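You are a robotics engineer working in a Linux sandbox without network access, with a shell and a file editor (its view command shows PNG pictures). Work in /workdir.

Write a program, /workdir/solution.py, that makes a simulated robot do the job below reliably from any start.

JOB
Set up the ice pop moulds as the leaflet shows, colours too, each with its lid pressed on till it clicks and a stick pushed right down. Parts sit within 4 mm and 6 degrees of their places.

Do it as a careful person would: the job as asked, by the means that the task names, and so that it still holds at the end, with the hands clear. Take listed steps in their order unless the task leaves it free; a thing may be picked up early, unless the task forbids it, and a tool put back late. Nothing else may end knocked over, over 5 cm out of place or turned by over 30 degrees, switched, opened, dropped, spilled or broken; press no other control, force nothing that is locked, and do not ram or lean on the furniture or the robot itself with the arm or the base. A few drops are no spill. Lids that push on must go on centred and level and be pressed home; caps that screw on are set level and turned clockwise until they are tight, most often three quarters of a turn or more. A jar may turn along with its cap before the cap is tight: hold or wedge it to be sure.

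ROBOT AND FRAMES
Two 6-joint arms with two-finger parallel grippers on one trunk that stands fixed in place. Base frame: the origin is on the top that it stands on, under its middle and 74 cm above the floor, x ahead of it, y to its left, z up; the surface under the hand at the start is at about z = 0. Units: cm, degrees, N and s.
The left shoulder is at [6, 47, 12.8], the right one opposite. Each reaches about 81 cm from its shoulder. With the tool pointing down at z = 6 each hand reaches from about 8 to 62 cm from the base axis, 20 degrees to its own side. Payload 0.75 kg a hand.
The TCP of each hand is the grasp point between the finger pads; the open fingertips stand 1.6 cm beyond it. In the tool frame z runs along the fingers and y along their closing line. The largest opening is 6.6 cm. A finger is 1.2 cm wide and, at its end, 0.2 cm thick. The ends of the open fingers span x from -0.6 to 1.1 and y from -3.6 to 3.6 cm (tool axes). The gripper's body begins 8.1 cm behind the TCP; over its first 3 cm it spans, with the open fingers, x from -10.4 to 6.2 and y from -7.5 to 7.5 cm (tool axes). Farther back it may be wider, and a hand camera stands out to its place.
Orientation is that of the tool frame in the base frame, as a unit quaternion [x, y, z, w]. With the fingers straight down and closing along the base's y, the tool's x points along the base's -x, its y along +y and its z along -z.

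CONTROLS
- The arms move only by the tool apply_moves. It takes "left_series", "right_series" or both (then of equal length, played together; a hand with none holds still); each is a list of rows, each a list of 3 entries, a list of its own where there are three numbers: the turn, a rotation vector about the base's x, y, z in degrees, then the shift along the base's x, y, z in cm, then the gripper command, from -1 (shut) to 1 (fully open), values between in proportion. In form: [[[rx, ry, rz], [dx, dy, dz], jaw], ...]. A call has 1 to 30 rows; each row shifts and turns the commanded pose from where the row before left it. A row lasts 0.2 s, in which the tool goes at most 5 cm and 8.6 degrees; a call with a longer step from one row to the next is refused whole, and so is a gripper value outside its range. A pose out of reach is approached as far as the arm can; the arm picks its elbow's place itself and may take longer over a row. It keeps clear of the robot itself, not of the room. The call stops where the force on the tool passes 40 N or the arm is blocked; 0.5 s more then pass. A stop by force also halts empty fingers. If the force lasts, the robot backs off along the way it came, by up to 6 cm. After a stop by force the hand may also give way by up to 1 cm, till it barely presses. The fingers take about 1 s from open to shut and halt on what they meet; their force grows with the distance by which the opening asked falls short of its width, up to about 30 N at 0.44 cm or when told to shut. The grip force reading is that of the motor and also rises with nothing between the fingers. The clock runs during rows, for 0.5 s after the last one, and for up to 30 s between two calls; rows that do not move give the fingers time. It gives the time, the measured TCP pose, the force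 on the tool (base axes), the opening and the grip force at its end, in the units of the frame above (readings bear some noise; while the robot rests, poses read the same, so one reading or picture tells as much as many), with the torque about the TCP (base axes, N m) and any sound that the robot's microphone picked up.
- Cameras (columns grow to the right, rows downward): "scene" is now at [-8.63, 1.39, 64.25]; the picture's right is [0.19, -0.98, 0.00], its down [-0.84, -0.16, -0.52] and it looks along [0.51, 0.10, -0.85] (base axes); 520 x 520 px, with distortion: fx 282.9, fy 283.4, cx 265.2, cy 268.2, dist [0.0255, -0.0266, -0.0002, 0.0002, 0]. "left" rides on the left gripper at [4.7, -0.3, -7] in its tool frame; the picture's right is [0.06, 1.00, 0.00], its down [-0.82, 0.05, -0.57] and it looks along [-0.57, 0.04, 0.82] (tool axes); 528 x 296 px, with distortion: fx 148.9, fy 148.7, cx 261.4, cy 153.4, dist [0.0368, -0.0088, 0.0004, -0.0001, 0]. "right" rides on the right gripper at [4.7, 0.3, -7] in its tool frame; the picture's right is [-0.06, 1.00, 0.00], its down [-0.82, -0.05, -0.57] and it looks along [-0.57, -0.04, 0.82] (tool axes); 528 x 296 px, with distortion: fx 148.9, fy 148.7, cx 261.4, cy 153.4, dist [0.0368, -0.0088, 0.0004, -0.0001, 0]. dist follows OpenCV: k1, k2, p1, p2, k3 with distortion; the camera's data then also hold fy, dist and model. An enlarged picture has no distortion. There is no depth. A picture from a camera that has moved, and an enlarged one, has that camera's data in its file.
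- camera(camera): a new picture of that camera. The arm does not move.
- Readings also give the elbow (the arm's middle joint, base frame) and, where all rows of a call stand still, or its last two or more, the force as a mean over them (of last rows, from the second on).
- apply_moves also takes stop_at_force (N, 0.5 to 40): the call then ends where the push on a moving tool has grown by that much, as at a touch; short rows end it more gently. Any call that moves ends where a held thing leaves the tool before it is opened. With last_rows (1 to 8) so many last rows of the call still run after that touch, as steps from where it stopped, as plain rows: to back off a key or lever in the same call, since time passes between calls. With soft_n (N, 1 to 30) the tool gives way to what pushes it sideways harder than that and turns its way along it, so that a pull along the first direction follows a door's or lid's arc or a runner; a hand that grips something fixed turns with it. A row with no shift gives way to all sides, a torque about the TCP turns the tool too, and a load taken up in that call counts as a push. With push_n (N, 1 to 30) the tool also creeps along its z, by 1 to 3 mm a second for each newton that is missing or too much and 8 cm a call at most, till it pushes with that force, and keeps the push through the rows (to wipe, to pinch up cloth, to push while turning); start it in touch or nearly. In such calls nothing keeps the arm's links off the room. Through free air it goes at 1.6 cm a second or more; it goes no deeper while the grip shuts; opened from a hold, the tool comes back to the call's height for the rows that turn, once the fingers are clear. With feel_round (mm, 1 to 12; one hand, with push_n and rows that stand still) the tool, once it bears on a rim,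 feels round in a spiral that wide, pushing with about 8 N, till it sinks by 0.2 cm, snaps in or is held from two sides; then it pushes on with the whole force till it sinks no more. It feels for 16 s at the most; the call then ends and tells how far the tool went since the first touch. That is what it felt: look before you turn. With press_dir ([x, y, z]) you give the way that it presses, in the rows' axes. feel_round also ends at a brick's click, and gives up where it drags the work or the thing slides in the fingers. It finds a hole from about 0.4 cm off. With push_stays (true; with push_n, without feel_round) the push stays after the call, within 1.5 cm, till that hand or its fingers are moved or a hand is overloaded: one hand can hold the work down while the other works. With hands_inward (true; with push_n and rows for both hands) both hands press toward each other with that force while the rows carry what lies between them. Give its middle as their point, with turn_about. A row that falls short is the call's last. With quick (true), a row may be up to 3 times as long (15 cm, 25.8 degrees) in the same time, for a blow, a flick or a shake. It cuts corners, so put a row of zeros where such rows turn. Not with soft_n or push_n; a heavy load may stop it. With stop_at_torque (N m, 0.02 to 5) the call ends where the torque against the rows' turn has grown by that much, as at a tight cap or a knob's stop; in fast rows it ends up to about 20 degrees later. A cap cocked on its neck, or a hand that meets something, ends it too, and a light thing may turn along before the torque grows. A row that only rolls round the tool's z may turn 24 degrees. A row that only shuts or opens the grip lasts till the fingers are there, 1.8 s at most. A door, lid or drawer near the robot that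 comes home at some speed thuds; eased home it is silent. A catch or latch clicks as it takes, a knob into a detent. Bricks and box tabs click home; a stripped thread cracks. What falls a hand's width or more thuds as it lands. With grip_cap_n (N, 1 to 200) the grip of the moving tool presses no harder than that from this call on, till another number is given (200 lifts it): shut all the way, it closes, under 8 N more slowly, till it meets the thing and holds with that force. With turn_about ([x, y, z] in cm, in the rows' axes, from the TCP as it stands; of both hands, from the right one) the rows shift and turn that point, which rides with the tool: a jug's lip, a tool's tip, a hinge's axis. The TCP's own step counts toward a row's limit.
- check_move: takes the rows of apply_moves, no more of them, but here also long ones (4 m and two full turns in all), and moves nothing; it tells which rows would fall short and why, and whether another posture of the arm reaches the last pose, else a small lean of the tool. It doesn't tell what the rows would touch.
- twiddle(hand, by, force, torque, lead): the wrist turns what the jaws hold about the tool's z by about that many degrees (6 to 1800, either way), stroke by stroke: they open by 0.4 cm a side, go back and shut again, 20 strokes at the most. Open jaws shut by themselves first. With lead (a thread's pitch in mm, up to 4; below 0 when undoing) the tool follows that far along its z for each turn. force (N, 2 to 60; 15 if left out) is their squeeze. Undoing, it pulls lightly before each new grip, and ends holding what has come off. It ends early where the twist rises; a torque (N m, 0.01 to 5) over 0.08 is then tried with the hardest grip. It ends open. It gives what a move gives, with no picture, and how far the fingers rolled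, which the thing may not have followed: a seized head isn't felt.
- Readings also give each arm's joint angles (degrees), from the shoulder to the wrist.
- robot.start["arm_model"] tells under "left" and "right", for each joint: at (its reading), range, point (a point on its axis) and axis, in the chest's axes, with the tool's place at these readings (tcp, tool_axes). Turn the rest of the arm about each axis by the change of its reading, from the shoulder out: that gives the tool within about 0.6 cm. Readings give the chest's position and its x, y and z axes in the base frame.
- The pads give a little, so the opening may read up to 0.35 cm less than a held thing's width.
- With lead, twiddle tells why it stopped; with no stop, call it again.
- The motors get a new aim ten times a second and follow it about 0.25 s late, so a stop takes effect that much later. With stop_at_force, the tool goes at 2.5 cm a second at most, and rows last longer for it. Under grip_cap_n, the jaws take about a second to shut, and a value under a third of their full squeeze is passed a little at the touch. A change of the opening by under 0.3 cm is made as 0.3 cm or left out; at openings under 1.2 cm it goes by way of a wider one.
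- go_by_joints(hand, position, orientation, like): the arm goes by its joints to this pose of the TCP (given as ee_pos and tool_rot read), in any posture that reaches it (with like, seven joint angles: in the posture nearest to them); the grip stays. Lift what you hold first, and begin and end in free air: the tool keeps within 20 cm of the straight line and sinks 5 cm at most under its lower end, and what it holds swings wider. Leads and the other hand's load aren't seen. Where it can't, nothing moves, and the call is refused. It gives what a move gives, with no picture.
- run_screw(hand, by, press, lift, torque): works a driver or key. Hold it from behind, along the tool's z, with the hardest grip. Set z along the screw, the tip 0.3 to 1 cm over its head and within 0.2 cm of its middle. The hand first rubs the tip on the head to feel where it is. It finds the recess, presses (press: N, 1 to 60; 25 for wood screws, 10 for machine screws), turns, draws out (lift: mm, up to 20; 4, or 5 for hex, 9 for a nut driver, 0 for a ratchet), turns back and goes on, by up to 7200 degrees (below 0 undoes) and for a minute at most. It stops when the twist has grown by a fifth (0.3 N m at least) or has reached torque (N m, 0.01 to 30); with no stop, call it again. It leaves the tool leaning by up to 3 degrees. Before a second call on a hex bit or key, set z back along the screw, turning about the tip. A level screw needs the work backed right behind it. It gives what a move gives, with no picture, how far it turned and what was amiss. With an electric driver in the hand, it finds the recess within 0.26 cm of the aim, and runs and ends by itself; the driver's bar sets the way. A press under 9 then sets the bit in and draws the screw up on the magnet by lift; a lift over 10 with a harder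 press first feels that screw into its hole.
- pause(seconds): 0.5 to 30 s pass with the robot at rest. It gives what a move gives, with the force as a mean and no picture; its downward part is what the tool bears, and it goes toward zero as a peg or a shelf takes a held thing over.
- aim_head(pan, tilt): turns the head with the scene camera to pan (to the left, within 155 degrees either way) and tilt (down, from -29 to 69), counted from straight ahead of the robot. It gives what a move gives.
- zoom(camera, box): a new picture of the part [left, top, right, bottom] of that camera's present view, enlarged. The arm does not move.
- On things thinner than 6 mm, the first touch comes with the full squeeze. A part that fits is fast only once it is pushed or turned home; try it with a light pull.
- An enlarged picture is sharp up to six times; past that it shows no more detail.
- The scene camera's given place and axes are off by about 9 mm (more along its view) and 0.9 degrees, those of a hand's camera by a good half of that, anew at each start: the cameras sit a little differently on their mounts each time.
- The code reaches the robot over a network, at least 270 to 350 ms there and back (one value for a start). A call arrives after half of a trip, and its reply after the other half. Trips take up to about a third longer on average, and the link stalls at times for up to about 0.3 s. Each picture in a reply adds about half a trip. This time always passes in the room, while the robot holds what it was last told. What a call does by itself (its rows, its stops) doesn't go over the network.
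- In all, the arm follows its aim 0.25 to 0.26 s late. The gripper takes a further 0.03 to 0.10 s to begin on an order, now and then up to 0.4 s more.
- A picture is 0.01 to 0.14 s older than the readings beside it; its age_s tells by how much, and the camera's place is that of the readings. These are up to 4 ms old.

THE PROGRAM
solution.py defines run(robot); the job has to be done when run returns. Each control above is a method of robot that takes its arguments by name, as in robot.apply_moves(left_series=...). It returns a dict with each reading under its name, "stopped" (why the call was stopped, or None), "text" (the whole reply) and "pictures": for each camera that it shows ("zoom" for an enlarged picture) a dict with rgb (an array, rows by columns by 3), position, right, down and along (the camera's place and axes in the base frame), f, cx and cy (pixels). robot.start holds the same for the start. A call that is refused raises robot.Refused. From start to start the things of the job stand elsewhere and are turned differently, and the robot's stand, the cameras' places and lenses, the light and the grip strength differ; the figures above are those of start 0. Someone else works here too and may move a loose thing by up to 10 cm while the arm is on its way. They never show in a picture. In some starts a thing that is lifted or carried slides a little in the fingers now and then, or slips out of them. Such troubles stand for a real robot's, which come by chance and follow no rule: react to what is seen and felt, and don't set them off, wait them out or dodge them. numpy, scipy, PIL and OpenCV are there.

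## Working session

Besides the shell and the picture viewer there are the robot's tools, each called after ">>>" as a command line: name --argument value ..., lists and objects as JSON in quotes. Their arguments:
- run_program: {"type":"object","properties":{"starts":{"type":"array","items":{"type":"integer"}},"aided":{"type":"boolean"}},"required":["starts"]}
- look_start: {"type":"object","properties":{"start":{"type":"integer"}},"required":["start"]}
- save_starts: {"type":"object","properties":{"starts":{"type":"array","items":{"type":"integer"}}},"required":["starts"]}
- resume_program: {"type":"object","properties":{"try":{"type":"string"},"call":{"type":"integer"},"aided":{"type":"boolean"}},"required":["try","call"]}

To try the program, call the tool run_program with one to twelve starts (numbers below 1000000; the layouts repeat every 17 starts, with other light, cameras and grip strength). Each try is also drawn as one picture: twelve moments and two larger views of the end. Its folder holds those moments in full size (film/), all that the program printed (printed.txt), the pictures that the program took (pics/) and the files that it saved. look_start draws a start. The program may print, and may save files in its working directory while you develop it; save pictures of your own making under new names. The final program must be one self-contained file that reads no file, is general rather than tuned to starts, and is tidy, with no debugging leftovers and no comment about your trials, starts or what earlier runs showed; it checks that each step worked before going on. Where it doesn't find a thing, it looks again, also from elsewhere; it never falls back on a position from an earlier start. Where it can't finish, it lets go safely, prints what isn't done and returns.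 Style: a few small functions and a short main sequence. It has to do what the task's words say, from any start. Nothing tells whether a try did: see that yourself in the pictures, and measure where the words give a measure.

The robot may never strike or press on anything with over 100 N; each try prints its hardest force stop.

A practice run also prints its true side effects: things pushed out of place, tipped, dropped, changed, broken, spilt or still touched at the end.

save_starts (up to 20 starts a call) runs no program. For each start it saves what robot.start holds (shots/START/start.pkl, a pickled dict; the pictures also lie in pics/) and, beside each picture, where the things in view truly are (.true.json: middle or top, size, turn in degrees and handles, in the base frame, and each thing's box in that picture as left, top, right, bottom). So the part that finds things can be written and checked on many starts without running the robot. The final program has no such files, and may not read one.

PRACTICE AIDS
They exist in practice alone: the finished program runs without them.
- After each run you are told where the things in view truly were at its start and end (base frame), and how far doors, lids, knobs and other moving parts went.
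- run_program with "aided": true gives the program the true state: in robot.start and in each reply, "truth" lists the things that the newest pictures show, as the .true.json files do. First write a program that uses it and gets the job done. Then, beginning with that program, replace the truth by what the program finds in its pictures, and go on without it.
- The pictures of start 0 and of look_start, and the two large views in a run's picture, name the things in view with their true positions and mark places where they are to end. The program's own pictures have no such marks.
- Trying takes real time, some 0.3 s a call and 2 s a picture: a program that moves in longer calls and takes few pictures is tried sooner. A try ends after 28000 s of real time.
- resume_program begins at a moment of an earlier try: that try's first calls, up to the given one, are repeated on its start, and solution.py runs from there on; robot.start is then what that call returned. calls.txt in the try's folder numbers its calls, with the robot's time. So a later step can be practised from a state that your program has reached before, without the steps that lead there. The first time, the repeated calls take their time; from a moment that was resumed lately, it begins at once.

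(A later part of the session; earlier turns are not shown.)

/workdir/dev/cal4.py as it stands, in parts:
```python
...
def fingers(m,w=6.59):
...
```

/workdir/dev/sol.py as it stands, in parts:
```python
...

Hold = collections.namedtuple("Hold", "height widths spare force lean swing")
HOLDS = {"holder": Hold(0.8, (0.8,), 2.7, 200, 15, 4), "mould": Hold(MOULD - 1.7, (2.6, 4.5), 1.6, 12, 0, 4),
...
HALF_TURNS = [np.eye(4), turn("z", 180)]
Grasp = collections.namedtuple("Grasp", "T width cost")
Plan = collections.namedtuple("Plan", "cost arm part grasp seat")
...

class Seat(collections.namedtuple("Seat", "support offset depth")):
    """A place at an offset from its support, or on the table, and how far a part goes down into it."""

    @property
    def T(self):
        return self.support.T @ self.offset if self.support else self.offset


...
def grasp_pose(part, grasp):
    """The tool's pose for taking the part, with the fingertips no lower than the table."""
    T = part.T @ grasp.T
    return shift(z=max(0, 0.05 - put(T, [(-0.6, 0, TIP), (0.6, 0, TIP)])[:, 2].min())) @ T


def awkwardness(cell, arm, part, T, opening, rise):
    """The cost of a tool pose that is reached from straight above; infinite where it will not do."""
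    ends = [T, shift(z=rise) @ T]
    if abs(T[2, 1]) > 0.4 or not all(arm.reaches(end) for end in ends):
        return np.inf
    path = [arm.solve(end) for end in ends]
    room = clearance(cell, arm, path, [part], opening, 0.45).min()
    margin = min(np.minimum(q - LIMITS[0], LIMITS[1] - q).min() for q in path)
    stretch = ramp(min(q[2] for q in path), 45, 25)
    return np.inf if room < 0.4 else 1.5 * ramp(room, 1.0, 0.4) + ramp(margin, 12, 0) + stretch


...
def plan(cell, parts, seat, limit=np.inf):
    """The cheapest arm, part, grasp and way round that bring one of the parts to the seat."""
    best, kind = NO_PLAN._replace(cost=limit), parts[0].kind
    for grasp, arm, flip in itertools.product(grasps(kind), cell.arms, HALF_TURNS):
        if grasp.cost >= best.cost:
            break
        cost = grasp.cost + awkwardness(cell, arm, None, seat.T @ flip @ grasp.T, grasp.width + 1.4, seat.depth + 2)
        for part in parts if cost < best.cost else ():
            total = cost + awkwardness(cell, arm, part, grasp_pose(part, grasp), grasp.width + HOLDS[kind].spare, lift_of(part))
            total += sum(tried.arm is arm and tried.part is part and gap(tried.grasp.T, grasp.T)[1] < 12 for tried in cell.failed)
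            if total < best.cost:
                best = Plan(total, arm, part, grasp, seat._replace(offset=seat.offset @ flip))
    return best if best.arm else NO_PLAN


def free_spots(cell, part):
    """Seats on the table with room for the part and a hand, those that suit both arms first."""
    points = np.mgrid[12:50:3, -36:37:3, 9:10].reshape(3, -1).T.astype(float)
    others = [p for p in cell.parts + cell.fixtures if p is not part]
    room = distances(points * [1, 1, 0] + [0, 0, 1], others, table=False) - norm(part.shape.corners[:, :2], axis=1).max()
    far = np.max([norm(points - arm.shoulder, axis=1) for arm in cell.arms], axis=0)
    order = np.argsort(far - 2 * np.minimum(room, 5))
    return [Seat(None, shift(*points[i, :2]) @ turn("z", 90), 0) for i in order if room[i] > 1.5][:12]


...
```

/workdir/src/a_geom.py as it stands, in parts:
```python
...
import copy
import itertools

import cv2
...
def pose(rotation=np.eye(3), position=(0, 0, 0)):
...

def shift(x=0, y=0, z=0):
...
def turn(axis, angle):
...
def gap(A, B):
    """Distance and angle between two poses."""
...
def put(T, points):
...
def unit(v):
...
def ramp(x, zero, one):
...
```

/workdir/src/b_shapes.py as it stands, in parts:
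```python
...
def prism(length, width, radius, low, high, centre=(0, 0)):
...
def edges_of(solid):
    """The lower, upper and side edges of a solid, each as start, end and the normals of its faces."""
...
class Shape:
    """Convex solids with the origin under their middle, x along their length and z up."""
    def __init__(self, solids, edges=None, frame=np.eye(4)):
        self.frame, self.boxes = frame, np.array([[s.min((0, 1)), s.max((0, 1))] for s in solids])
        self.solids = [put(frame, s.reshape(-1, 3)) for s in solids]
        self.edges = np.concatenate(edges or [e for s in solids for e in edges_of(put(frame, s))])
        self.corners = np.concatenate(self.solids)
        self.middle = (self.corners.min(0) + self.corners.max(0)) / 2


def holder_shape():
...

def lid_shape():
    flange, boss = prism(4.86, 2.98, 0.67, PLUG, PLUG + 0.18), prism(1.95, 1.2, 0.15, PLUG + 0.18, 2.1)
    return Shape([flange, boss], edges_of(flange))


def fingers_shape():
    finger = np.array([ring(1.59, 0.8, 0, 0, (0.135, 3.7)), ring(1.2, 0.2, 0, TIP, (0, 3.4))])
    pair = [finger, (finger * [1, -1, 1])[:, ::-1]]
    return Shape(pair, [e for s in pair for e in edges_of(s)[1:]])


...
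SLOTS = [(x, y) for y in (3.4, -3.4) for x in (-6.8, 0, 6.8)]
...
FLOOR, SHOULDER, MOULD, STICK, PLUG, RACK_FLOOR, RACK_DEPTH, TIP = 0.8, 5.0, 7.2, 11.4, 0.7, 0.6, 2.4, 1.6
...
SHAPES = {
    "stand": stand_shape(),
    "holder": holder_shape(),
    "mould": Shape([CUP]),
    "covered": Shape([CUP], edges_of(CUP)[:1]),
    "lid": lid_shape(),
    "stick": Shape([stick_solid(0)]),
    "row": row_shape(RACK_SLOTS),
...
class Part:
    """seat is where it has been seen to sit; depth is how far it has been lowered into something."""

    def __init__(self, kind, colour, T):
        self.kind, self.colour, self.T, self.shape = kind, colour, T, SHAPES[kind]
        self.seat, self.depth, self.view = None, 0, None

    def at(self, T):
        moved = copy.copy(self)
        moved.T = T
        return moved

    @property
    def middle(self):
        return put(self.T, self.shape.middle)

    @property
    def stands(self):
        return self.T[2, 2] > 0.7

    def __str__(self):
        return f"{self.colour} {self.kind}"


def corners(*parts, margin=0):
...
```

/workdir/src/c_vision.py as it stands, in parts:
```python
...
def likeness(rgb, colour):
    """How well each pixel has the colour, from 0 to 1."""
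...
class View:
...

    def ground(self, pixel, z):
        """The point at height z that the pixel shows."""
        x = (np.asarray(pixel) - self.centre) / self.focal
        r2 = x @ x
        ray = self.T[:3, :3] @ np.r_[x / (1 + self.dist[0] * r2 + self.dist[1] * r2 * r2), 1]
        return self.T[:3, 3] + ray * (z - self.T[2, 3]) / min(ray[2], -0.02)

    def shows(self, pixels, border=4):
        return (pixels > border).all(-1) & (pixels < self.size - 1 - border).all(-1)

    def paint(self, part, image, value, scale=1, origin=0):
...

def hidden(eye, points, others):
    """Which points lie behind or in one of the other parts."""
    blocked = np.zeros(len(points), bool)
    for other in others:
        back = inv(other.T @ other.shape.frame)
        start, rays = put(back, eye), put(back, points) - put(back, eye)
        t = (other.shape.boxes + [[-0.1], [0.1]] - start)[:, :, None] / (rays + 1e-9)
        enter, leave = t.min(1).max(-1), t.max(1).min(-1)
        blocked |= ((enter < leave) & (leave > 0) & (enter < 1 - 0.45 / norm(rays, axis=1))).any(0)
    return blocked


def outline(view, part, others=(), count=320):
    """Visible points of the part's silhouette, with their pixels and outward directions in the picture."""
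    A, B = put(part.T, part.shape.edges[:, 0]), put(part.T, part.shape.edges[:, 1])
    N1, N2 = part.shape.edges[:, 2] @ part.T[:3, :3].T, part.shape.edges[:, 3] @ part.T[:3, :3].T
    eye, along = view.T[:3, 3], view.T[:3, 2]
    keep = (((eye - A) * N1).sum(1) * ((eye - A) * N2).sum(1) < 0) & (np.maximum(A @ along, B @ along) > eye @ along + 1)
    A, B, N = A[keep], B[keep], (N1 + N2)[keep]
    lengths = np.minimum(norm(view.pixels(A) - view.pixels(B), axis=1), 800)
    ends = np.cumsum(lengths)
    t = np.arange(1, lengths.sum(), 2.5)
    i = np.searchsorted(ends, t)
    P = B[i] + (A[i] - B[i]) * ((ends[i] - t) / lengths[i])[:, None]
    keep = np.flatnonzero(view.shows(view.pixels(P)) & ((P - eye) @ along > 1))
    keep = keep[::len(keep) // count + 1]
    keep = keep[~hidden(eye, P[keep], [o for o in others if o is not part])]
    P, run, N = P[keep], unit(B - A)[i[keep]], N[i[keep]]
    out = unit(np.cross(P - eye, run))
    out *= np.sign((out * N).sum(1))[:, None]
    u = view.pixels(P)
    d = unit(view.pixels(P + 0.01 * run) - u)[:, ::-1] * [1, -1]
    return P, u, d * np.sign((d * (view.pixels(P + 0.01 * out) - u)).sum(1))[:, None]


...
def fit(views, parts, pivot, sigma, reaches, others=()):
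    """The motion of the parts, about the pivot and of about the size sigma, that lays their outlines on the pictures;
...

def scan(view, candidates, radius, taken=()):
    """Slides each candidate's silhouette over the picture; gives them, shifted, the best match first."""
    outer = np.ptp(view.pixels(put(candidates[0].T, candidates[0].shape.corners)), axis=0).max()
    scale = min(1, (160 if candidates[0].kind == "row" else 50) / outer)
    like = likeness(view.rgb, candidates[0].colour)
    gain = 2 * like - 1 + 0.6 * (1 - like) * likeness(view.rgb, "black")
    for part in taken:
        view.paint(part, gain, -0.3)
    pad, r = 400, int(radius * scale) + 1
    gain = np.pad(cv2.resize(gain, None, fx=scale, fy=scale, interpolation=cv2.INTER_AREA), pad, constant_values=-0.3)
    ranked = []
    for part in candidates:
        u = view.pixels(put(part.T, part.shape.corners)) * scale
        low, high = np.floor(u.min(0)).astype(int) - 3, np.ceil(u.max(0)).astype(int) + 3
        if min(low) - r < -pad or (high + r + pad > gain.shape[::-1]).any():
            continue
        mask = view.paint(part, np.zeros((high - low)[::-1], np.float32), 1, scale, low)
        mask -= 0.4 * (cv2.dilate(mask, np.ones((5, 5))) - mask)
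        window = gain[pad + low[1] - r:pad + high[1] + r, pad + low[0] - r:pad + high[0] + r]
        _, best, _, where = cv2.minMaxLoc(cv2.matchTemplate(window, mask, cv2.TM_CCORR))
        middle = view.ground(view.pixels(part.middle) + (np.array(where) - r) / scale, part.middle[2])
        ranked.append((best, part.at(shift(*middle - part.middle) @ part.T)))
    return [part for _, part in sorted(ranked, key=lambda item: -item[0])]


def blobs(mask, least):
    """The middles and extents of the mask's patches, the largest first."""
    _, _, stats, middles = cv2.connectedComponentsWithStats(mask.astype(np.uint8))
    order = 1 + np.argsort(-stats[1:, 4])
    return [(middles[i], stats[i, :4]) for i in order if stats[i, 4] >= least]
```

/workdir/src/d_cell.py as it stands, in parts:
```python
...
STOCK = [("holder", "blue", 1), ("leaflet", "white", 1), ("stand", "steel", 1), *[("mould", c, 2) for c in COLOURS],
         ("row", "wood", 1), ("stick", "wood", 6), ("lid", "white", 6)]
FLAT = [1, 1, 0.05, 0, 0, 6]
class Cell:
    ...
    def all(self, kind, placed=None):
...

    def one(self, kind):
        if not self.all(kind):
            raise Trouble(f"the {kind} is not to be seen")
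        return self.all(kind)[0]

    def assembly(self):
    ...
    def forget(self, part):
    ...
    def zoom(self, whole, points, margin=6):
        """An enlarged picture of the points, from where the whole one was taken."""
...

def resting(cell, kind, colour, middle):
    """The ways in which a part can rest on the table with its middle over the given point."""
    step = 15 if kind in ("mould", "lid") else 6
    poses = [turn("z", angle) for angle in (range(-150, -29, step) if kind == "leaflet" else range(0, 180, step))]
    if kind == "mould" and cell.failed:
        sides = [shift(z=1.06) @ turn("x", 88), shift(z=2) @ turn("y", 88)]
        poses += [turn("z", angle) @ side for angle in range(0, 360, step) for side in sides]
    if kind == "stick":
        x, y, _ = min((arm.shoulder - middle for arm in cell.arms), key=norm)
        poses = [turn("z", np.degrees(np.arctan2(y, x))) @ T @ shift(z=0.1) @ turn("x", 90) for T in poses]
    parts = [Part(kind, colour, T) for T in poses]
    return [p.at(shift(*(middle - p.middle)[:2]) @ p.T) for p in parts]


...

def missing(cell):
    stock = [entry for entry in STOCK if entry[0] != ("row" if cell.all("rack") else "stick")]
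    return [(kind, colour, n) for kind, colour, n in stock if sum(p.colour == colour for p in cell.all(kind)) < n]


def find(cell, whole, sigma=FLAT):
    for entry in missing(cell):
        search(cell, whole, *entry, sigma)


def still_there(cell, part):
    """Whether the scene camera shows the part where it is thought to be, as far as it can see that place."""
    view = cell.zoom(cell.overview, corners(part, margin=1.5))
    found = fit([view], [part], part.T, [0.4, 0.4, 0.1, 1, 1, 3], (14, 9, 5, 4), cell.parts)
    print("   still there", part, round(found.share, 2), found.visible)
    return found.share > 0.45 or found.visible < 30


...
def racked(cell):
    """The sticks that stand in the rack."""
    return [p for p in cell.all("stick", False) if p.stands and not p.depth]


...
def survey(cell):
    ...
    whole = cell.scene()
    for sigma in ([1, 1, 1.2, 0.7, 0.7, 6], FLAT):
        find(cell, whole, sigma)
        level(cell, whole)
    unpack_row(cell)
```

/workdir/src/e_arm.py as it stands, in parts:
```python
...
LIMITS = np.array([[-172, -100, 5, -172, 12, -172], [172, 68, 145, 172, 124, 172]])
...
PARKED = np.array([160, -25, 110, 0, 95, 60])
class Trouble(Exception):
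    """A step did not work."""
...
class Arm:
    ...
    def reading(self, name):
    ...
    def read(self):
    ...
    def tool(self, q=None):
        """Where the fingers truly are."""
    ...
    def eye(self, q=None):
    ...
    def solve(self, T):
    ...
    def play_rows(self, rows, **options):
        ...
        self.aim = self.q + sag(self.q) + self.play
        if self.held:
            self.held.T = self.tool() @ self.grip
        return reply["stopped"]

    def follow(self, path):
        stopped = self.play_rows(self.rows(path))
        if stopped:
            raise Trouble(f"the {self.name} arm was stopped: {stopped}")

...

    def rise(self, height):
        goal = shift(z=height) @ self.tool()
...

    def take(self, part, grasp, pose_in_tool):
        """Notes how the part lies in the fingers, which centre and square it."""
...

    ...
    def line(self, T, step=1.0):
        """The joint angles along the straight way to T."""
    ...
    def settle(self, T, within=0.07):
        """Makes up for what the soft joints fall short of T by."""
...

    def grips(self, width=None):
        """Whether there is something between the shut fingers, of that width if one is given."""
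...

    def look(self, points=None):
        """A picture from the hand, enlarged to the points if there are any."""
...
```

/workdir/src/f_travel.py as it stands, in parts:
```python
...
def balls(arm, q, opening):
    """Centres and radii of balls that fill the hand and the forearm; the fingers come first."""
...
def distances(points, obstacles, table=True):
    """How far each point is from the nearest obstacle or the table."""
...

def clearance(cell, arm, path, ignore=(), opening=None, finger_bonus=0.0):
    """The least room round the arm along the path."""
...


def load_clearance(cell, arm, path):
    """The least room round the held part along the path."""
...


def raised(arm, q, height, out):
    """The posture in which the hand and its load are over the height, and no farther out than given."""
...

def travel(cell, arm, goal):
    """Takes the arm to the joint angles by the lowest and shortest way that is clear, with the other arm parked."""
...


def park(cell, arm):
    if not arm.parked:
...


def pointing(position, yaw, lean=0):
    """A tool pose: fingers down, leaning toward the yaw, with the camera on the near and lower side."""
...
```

```bash
cd /workdir; rm -rf bak/src_023; cp -r src bak/src_023; python3 - <<'EOF'
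def sub(f,a,b):
    s=open('src/'+f).read(); assert s.count(a)==1,(f,a,s.count(a)); open('src/'+f,'w').write(s.replace(a,b))
def between(f,a,b,new):
    s=open('src/'+f).read(); assert s.count(a)==1,(f,a,s.count(a)); i=s.index(a); j=s.index(b,i) if b else len(s); open('src/'+f,'w').write(s[:i]+new+s[j:])

# ---- shapes
between('b_shapes.py','def lid_shape():','def fingers_shape','''def lid_shape(detailed):
    flange, boss = prism(4.86, 2.98, 0.67, PLUG, PLUG + 0.18), prism(1.95, 1.2, 0.15, PLUG + 0.18, 2.1)
    return Shape([flange, boss, prism(3.6, 1.77, 0.2, 0, PLUG)], None if detailed else edges_of(flange))


''')
sub('b_shapes.py','    "lid": lid_shape(),\n','    "lid": lid_shape(False),\n    "fallen lid": lid_shape(True),\n')
sub('b_shapes.py','''    """seat is where it has been seen to sit; depth is how far it has been lowered into something."""
''','''    """seat is where it has been seen to sit; a part astray may lie anyhow, or stick in something by its depth."""
''')
sub('b_shapes.py','self.seat, self.depth, self.view = None, 0, None','self.seat, self.astray, self.depth, self.view = None, False, 0, None')
sub('b_shapes.py','''        self.middle = (self.corners.min(0) + self.corners.max(0)) / 2
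''','''        self.middle = (self.corners.min(0) + self.corners.max(0)) / 2
        self.radius = norm(self.corners - self.middle, axis=1).max()
''')

# ---- vision
between('c_vision.py','    def ground(self, pixel, z):','    def shows','''    def rays(self, pixels):
        x = (np.asarray(pixels) - self.centre) / self.focal
        r2 = (x * x).sum(-1, keepdims=True)
        return unit(np.concatenate([x, 1 + self.dist[0] * r2 + self.dist[1] * r2 * r2], -1) @ self.T[:3, :3].T)

    def ground(self, pixel, z):
        """The point at height z that the pixel shows."""
        ray = self.rays(pixel)
        return self.T[:3, 3] + ray * (z - self.T[2, 3]) / min(ray[2], -0.02)

''')
between('c_vision.py','def hidden(eye','def outline','''def hidden(eye, points, others, margin=0.1):
    """Which points lie behind or in one of the other parts."""
    blocked = np.zeros(len(points), bool)
    for other in others:
        back = inv(other.T @ other.shape.frame)
        start, rays = put(back, eye), put(back, points) - put(back, eye)
        t = (other.shape.boxes + [[-margin], [margin]] - start)[:, :, None] / (rays + 1e-9)
        enter, leave = t.min(1).max(-1), t.max(1).min(-1)
        blocked |= ((enter < leave) & (leave > 0) & (enter < 1 - 4.5 * max(margin, 0) / norm(rays, axis=1))).any(0)
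    return blocked


''')
sub('c_vision.py','''    keep = keep[~hidden(eye, P[keep], [o for o in others if o is not part])]
''','''    keep = keep[~hidden(eye, P[keep], [o for o in others if o is not part])]
    if part.shape is SHAPES["fallen lid"]:
        keep = keep[~hidden(eye, P[keep], [part], -0.06)]
''')
between('c_vision.py','def scan(view','def blobs','''def explained(view, parts, colour):
    """Where known parts may give the picture that colour; the seated ones can have others lying on them."""
    mask = np.zeros(view.rgb.shape[:2], np.uint8)
    for part in sorted(parts, key=lambda p: (p.kind != "stand", not p.seat, corners(p)[:, 2].max())):
        view.paint(part, mask, int(part.colour == colour or not (part.seat or part.kind == "rack")))
    return mask


def scan(view, guesses, radius, known):
    """Slides each guess's silhouette over the picture; gives its best score, and the pixel of its middle there."""
    kind, colour = guesses[0].kind, guesses[0].colour
    outer = 2 * guesses[0].shape.radius * view.focal[0] / norm(guesses[0].middle - view.T[:3, 3])
    scale = min(1, {"row": 200, "stick": 110}.get(kind, 55) / outer)
    like, behind = likeness(view.rgb, colour), likeness(view.rgb, "black")
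    for part in known:
        view.paint(part, behind, 1)
    gain = np.where(explained(view, known, colour), np.float32(-0.3), 2 * like - 1 + 0.6 * (1 - like) * behind)
    pad, r = 400, int(radius * scale) + 1
    gain = np.pad(cv2.resize(gain, None, fx=scale, fy=scale, interpolation=cv2.INTER_AREA), pad, constant_values=-0.3)
    scores, pixels = np.full(len(guesses), -1e6), view.pixels([part.middle for part in guesses])
    for i, part in enumerate(guesses):
        u = view.pixels(put(part.T, part.shape.corners)) * scale
        low, high = np.floor(u.min(0)).astype(int) - 3, np.ceil(u.max(0)).astype(int) + 3
        if min(low) - r >= -pad and (high + r + pad <= gain.shape[::-1]).all():
            mask = view.paint(part, np.zeros((high - low)[::-1], np.float32), 1, scale, low)
            mask -= 0.4 * (cv2.dilate(mask, np.ones((5, 5))) - mask)
            window = gain[pad + low[1] - r:pad + high[1] + r, pad + low[0] - r:pad + high[0] + r]
            _, scores[i], _, where = cv2.minMaxLoc(cv2.matchTemplate(window, mask, cv2.TM_CCORR))
            pixels[i] += (np.array(where) - r) / scale
    return scores, pixels


''')

# ---- cell
between('d_cell.py','def resting(cell','def missing','''def centred(part, middle):
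    return part.at(shift(*middle - part.middle) @ part.T)


def resting(kind, colour, middle):
    """A part that stands on the table with its middle at the point, turned in all ways."""
    angles = range(-150, -29, 6) if kind == "leaflet" else range(0, 180, 15 if kind in ("mould", "lid") else 6)
    return [centred(Part(kind, colour, turn("z", angle)), middle) for angle in angles]


def match(view, guesses, radius, sigma, others):
    """The guess that, shifted by up to the radius in pixels, fits the picture best; None if none fits."""
    best, most = None, 30
    scores, pixels = scan(view, guesses, radius, others)
    for i in np.argsort(-scores)[:3 + len(guesses) // 10]:
        guess = centred(guesses[i], view.ground(pixels[i], guesses[i].middle[2]))
        reaches = (14, 9, 9) if guess.kind == "row" else (14, 9, 5, 3, 3)
        found = fit([view], [guess], shift(*guess.T[:3, 3]), sigma, reaches, others)
        if found.share > 0.55 and found.count * found.share > most:
            best, most = guess.at(found.motion @ guess.T), found.count * found.share
            best.view = view
    return best


def identify(cell, whole, kind, colour, pixel, size, sigma=FLAT):
    """The part, standing on the table, that a patch of its colour in the whole picture shows; or None."""
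    guesses = resting(kind, colour, whole.ground(pixel, SHAPES[kind].middle[2]))
    view = cell.zoom(whole, corners(*guesses))
    return match(view, guesses, 0.4 * size * view.focal[0] / whole.focal[0], sigma, cell.parts)


def patches(cell, whole, kind, colour, mask):
    """The patches of the mask that no known part explains and that may show one of that kind, the likeliest first."""
    mask = mask & (1 - cv2.dilate(explained(whole, cell.parts, colour), np.ones((5, 5))))
    mask = cv2.morphologyEx(mask, cv2.MORPH_OPEN, np.ones((2, 2) if kind == "stick" else (3, 3)))
    ranked = []
    for pixel, extent in blobs(mask, 14):
        point = whole.ground(pixel, min(SHAPES[kind].middle[2], 8))
        size = max(extent[2:]) * norm(point - whole.T[:3, 3]) / whole.focal[0] / (1.7 * SHAPES[kind].radius)
        if -12 < point[0] < 90 and abs(point[1]) < 80 and norm(point[:2]) > 6 and 0.3 < size < 2.6:
            ranked.append((abs(np.log(size)), pixel, extent))
    return [item[1:] for item in sorted(ranked, key=lambda item: item[0])]


def search(cell, whole, kind, colour, number, recognise):
    """Looks for parts of a kind among the patches of their colour, till there are enough."""
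    mask = (likeness(cv2.GaussianBlur(whole.rgb, (3, 3), 0.6), colour) > 0.5).astype(np.uint8)
    if kind in ("row", "leaflet"):
        mask = cv2.morphologyEx(mask, cv2.MORPH_CLOSE, np.ones((13, 13) if kind == "row" else (5, 5)))
    if kind == "lid":
        mask &= whole.rgb.min(2) > 95
    for _ in range(number - cell.count(kind, colour) + 4):
        found = patches(cell, whole, kind, colour, mask)
        if not found or cell.count(kind, colour) >= number:
            return
        pixel, (left, top, width, height) = found[0]
        part = recognise(cell, whole, kind, colour, pixel, max(width, height))
        if part:
            cell.parts.append(part)
        else:
            mask[top:top + height, left:left + width] = 0


''')
between('d_cell.py','def missing','def still_there','''def missing(cell):
    stock = [entry for entry in STOCK if entry[0] != ("row" if cell.all("rack") else "stick")]
    return [(kind, colour, number) for kind, colour, number in stock if cell.count(kind, colour) < number]


''')
sub('d_cell.py','''    def one(self, kind):''','''    def count(self, kind, colour):
        return sum(p.colour == colour for p in self.all(kind))

    def one(self, kind):''')
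sub('d_cell.py','if p.stands and not p.depth]','if not p.astray]')
sub('d_cell.py','''        find(cell, whole, sigma)
''','''        for entry in missing(cell):
            search(cell, whole, *entry, functools.partial(identify, sigma=sigma))
''')
sub('a_geom.py','import itertools\n','import functools\nimport itertools\n')

# ---- arm
sub('e_arm.py','''        if self.held:
            self.held.T = self.tool() @ self.grip
        return reply["stopped"]
''','''        if self.held:
            self.held.T = self.tool() @ self.grip
            if not self.grips(self.grasp.width) or "left the tool" in (reply["stopped"] or ""):
                self.cell.forget(self.held)
                lost, self.held = self.held, None
                raise Trouble(f"the {lost} has slipped out of the fingers")
        return reply["stopped"]
''')
between('e_arm.py','    def rise(self, height):','    def take(','''    def move(self, goal):
        self.follow(self.line(goal, 0.7))
        self.settle(goal, 0.7)

    def rise(self, height):
        self.move(shift(z=height) @ self.tool())

''')
between('e_arm.py','    def grips(self','    def look(','''    def grips(self, width):
        """Whether there is something of that width between the shut fingers."""
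        return max(width - 0.4, 0.04) < self.reading("grip_width") < width + 0.2

    @property
    def other(self):
        return next(arm for arm in self.cell.arms if arm is not self)

''')

# ---- travel
between('f_travel.py','def clearance(cell','def load_clearance','''def apart(first, second):
    """The least room between two sets of balls."""
    return (norm(first[0][:, None] - second[0], axis=2) - first[1][:, None] - second[1]).min()


def clearance(cell, arm, path, ignore=(), opening=None, finger_bonus=0.0):
    """The least room round the arm at each posture of the path."""
    centres, radii = zip(*[balls(arm, q, opening or arm.opening) for q in path])
    obstacles = [p for p in cell.parts + cell.fixtures if p not in ignore and p is not arm.held]
    room = distances(np.concatenate(centres), obstacles).reshape(len(path), -1) - radii
    room[:, :28] += finger_bonus
    return room.min(1)


''')
between('f_travel.py','def travel(cell','def park(','''def leeway(cell, arm, path):
    """By how much the arm and its load keep clearer of everything than is asked along the path, and the least room."""
    room = np.minimum(clearance(cell, arm, path), load_clearance(cell, arm, path))
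    if not arm.other.parked:
        other = balls(arm.other, arm.other.q, arm.other.reading("grip_width"))
        room = np.minimum(room, [apart(balls(arm, q, arm.opening), other) for q in path])
    places = np.array([arm.tool(q)[:3, 3] for q in path])
    asked = np.minimum(*[room[end] - 0.2 + 0.3 * norm(places - places[end], axis=1) for end in (0, -1)])
    return (room - np.minimum(asked, 3)).min(), room.min()


def travel(cell, arm, goal):
    """Takes the arm to the joint angles by the lowest and shortest clear way; the other arm is parked if it is idle."""
    if goal is not PARKED and not arm.other.held:
        park(cell, arm.other)
    start, options = arm.q, []
    for height, out in itertools.product((0, 11, 16, 22, 30), (90, 44, 32)):
        stops = [start, raised(arm, start, height, 90), raised(arm, start, height, out),
                 raised(arm, goal, height, out), raised(arm, goal, height, 90), goal]
        path = [q for a, b in zip(stops, stops[1:]) if abs(a - b).max() > 0.01 for q in between(a, b, 3)] or [goal]
        options.append((*leeway(cell, arm, path), path))
        if options[-1][0] >= 0:
            break
    _, least, path = max(options, key=lambda option: option[0])
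    if least < -0.3:
        raise Trouble("no clear way for the arm")
    arm.follow(path[:-1][::2] + [goal])


''')
EOF
cat > src/g_plan.py <<'EOF'
# ---------------------------------------------------------------- choosing a grasp and a route

Hold = collections.namedtuple("Hold", "height widths spare force lean swing")
HOLDS = {"holder": Hold(0.8, (0.8,), 2.7, 200, 15, 4), "mould": Hold(MOULD - 1.7, (2.6, 4.5), 1.6, 12, 0, 4),
         "lid": Hold(1.35, (1.3, 1.95), 1.6, 200, 0, 1.5), "stick": Hold(STICK - 2.3, (0.2, 1.0), 1.6, 200, 0, 2.5)}
CLASPS = {"holder": [], "mould": [(0, 2.26, 2.2, 0.7), (90, 4.17, 2.2, 0.7)],  # turn, width, height, depth
          "lid": [(90, 4.86, PLUG + 0.1, 0.7), (0, 2.98, PLUG + 0.1, 0.4)],
          "stick": [(way, width, height, 0) for height in (5.2, 2.5, 1) for way, width in ((90, 1.0), (0, 0.2))]}
SEATS = {"holder": ("stand", [shift(z=SHOULDER)], 1.1), "mould": ("holder", [shift(*s, FLOOR - SHOULDER) for s in SLOTS], 4.6),
         "lid": ("mould", [shift(z=6.6)], 0.6), "stick": ("lid", [shift(z=-6.25)], 8.4)}
HALF_TURNS = [np.eye(4), turn("z", 180)]
Grasp = collections.namedtuple("Grasp", "T width cost")
Plan = collections.namedtuple("Plan", "cost arm part grasp seat clasp meeting", defaults=[None] * 6)


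class Seat(collections.namedtuple("Seat", "support offset depth")):
    """A place at an offset from its support, or on the table, and how far a part goes down into it."""

    @property
    def T(self):
        return self.support.T @ self.offset if self.support else self.offset

    def moved(self, T):
        return self._replace(offset=self.offset @ T)


def seats(cell, kind):
    """The seats that the assembly has for parts of a kind by now."""
    support, offsets, depth = SEATS[kind]
    return [Seat(part, offset, depth) for part in cell.assembly() if part.kind == support for offset in offsets]


def occupant(cell, kind, seat):
    return next((p for p in cell.all(kind, True) if norm(p.T[:3, 3] - seat.T[:3, 3]) < 2), None)


def grasps(kind):
    """The tool's poses in the part's frame by which it can be brought to a seat, the best first."""
    hold, found = HOLDS[kind], []
    offsets = (0, -1.8) if kind == "holder" else (0,)
    for (across, width), yaw, lean, x in itertools.product(enumerate(hold.widths), (0, 180), range(-45, 61, 5), offsets):
        sine = np.sin(np.radians(lean))
        T = turn("z", yaw + 90 * across) @ pointing((x + 0.7 * sine, 0, hold.height + 0.7 * abs(sine)), 0, lean)
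        cost = across - x + ((lean - hold.lean) / 25) ** 2 + max(-lean, 0) / 15  # leaning back, the fingers hide the part
        found.append(Grasp(T @ shift(z=-TIP), width, cost))
    return sorted(found, key=lambda grasp: grasp.cost)


def clasps(part):
    """The tool's poses in a fallen part's frame by which it can be picked up, to be passed to the other hand."""
    found = []
    for (i, (way, width, height, depth)), yaw, lean in itertools.product(enumerate(CLASPS[part.kind]), (0, 180), range(0, 360, 15)):
        T = turn("z", yaw + way) @ pointing((0, 0, height), 0, lean) @ shift(z=depth - TIP)
        found.append(Grasp(T, width, 0.4 * i + 6 * (1 + (part.T @ T)[2, 2]) + 3 * max(T[2, 2] + 0.1, 0) * 0 + 9 * max(-T[2, 2] - 0.3, 0)))
    return found


def grasp_pose(part, grasp):
    """The tool's pose for taking the part, with the fingertips no lower than the table."""
    T = part.T @ grasp.T
    tips = put(T, list(itertools.product((-0.6, 0.6), (-grasp.width / 2, grasp.width / 2), [TIP])))
    return shift(z=max(0, 0.05 - tips[:, 2].min())) @ T


def awkwardness(cell, arm, part, T, opening, rise):
    """The cost of a tool pose that is reached from straight above; infinite where it will not do."""
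    ends = [T, shift(z=rise) @ T]
    if abs(T[2, 1]) > 0.45 or T[2, 2] > -0.45 or not all(arm.reaches(end) for end in ends):
        return np.inf
    path = [arm.solve(end) for end in ends]
    room = clearance(cell, arm, path, [part], opening, 0.45).min()
    margin = min(np.minimum(q - LIMITS[0], LIMITS[1] - q).min() for q in path)
    stretch = ramp(min(q[2] for q in path), 45, 25)
    return np.inf if room < 0.4 else 1.5 * ramp(room, 1.0, 0.4) + ramp(margin, 12, 0) + stretch


def lift_of(part):
    return max(4, part.depth + 2)


def cost_of_taking(cell, arm, part, grasp):
    """Parts and grasps that have gone wrong count against it."""
    alike = [way for leg in cell.failed for way in (leg.grasp, leg.clasp) if way and gap(way.T, grasp.T)[1] < 12]
    cost = grasp.cost + len(alike) + sum(leg.part is part for leg in cell.failed)
    return cost + awkwardness(cell, arm, part, grasp_pose(part, grasp), grasp.width + HOLDS[part.kind].spare, lift_of(part))


def cost_of_leaving(cell, arm, seat, grasp):
    return awkwardness(cell, arm, None, seat.T @ grasp.T, grasp.width + 1.4, seat.depth + 2)


def plan(cell, parts, seat, limit=np.inf):
    """The cheapest arm, part, grasp and way round that bring one of the parts to the seat."""
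    best = Plan(limit)
    for grasp, arm, flip in itertools.product(grasps(parts[0].kind), cell.arms, HALF_TURNS):
        if grasp.cost >= best.cost:
            break
        leaving = cost_of_leaving(cell, arm, seat.moved(flip), grasp)
        for part in parts if grasp.cost + leaving < best.cost else ():
            cost = leaving + cost_of_taking(cell, arm, part, grasp)
            if cost < best.cost:
                best = Plan(cost, arm, part, grasp, seat.moved(flip))
    return best if best.arm else Plan(np.inf)


def free_spots(cell, part):
    """Seats on the table with room for the part and a hand, those that suit both arms first."""
    points = np.mgrid[12:50:3, -36:37:3, 9:10].reshape(3, -1).T.astype(float)
    others = [p for p in cell.parts + cell.fixtures if p is not part]
    room = distances(points * [1, 1, 0] + [0, 0, 1], others, table=False) - norm(part.shape.corners[:, :2], axis=1).max()
    far = np.max([norm(points - arm.shoulder, axis=1) for arm in cell.arms], axis=0)
    order = np.argsort(far - 2 * np.minimum(room, 5))
    return [Seat(None, shift(*points[i, :2]) @ turn("z", 90), 0) for i in order if room[i] > 1.5][:12]


def stopovers(cell, part, seat):
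    """Where the part can be left on its way to the seat, to be taken anew."""
    if part.kind != "stick":
        return free_spots(cell, part)
    return [s for s in seats(cell, "stick") if s.support is not seat.support and not occupant(cell, "stick", s)]


def route(cell, parts, seat):
    """The first leg of the best way to the seat for one of the standing parts."""
    best, extra = plan(cell, parts, seat), 3 if parts[0].kind == "stick" else 2
    for stop in stopovers(cell, parts[0], seat):
        second = plan(cell, [Part(parts[0].kind, parts[0].colour, stop.T)], seat, best.cost - extra)
        first = plan(cell, parts, stop, best.cost - extra - second.cost) if second.arm else second
        if first.arm:
            best = first._replace(cost=first.cost + second.cost + extra)
    return best


def meeting(cell, taker, part, grasp, clasp):
    """The part's pose at which the other hand best holds it out to the taker, if there is any."""
    giver, hands, a, b = taker.other, (clasp.T, grasp.T), clasp.T[:3, 2], grasp.T[:3, 2]
    level = Rotation.align_vectors([[0, giver.side, 0], [0, 0, -1]], [unit(a - b), a + b + 1e-3], [100, 1])[0]
    options = []
    for x, y, yaw, tilt, spin in itertools.product((20, 32, 44), (-16, 0, 16), (-25, 0, 25), (-25, 0, 25), range(0, 360, 30)):
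        T = shift(x, y, 24) @ turn("z", yaw) @ turn("x", tilt) @ turn("y", spin) @ pose(level.as_matrix())
        T = T @ shift(*-part.shape.middle)
        postures = np.array([arm.solve(T @ hand) for arm, hand in zip((giver, taker), hands)])
        margin = np.minimum(postures - LIMITS[0] - [0, 0, 30, 0, 12, 0], LIMITS[1] - postures).min()
        if margin > 8:
            options.append((abs(postures[:, 3]).max() / 4 - min(margin, 25), T, postures))
    for _, T, (q, r) in sorted(options, key=lambda option: option[0])[:30]:
        room = min(clearance(cell, giver, [q], [part])[0], clearance(cell, taker, [r], [part])[0]) - 4
        if min(room, apart(balls(giver, q, clasp.width), balls(taker, r, grasp.width + HOLDS[part.kind].spare)) - 0.2) > 0:
            return T


def relay(cell, part, seat):
    """A leg in which one hand picks up a fallen part and passes it to the other, the right way up."""
    picks = [(cost_of_taking(cell, arm, part, clasp), arm, clasp) for arm in cell.arms for clasp in clasps(part)]
    for _, giver, clasp in sorted((pick for pick in picks if pick[0] < np.inf), key=lambda pick: pick[0])[:12]:
        ways = [(grasp, stop.moved(flip)) for stop in [seat] + stopovers(cell, part, seat)
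                for grasp in grasps(part.kind) for flip in HALF_TURNS if grasp.cost < 2.7]
        open_ways = (way for way in ways if cost_of_leaving(cell, giver.other, way[1], way[0]) < 1.6)
        for grasp, stop in itertools.islice(open_ways, 4):
            T = meeting(cell, giver.other, part, grasp, clasp)
            if T is not None:
                return Plan(0, giver.other, part, grasp, stop, clasp, T)
    return Plan(np.inf)


def next_leg(cell, parts, seat):
    """Parts that are astray go first, as they may be in the way."""
    for group in [[p] for p in parts if p.astray] + [[p for p in parts if not p.astray]]:
        leg = route(cell, group, seat) if group and group[0].stands else Plan(np.inf)
        if group and group[0].astray and not leg.arm:
            leg = relay(cell, group[0], seat)
        if leg.arm:
            return leg
    raise Trouble(f"no hand can bring a {parts[0]} to its place")
EOF
```

```text
(no output)
```

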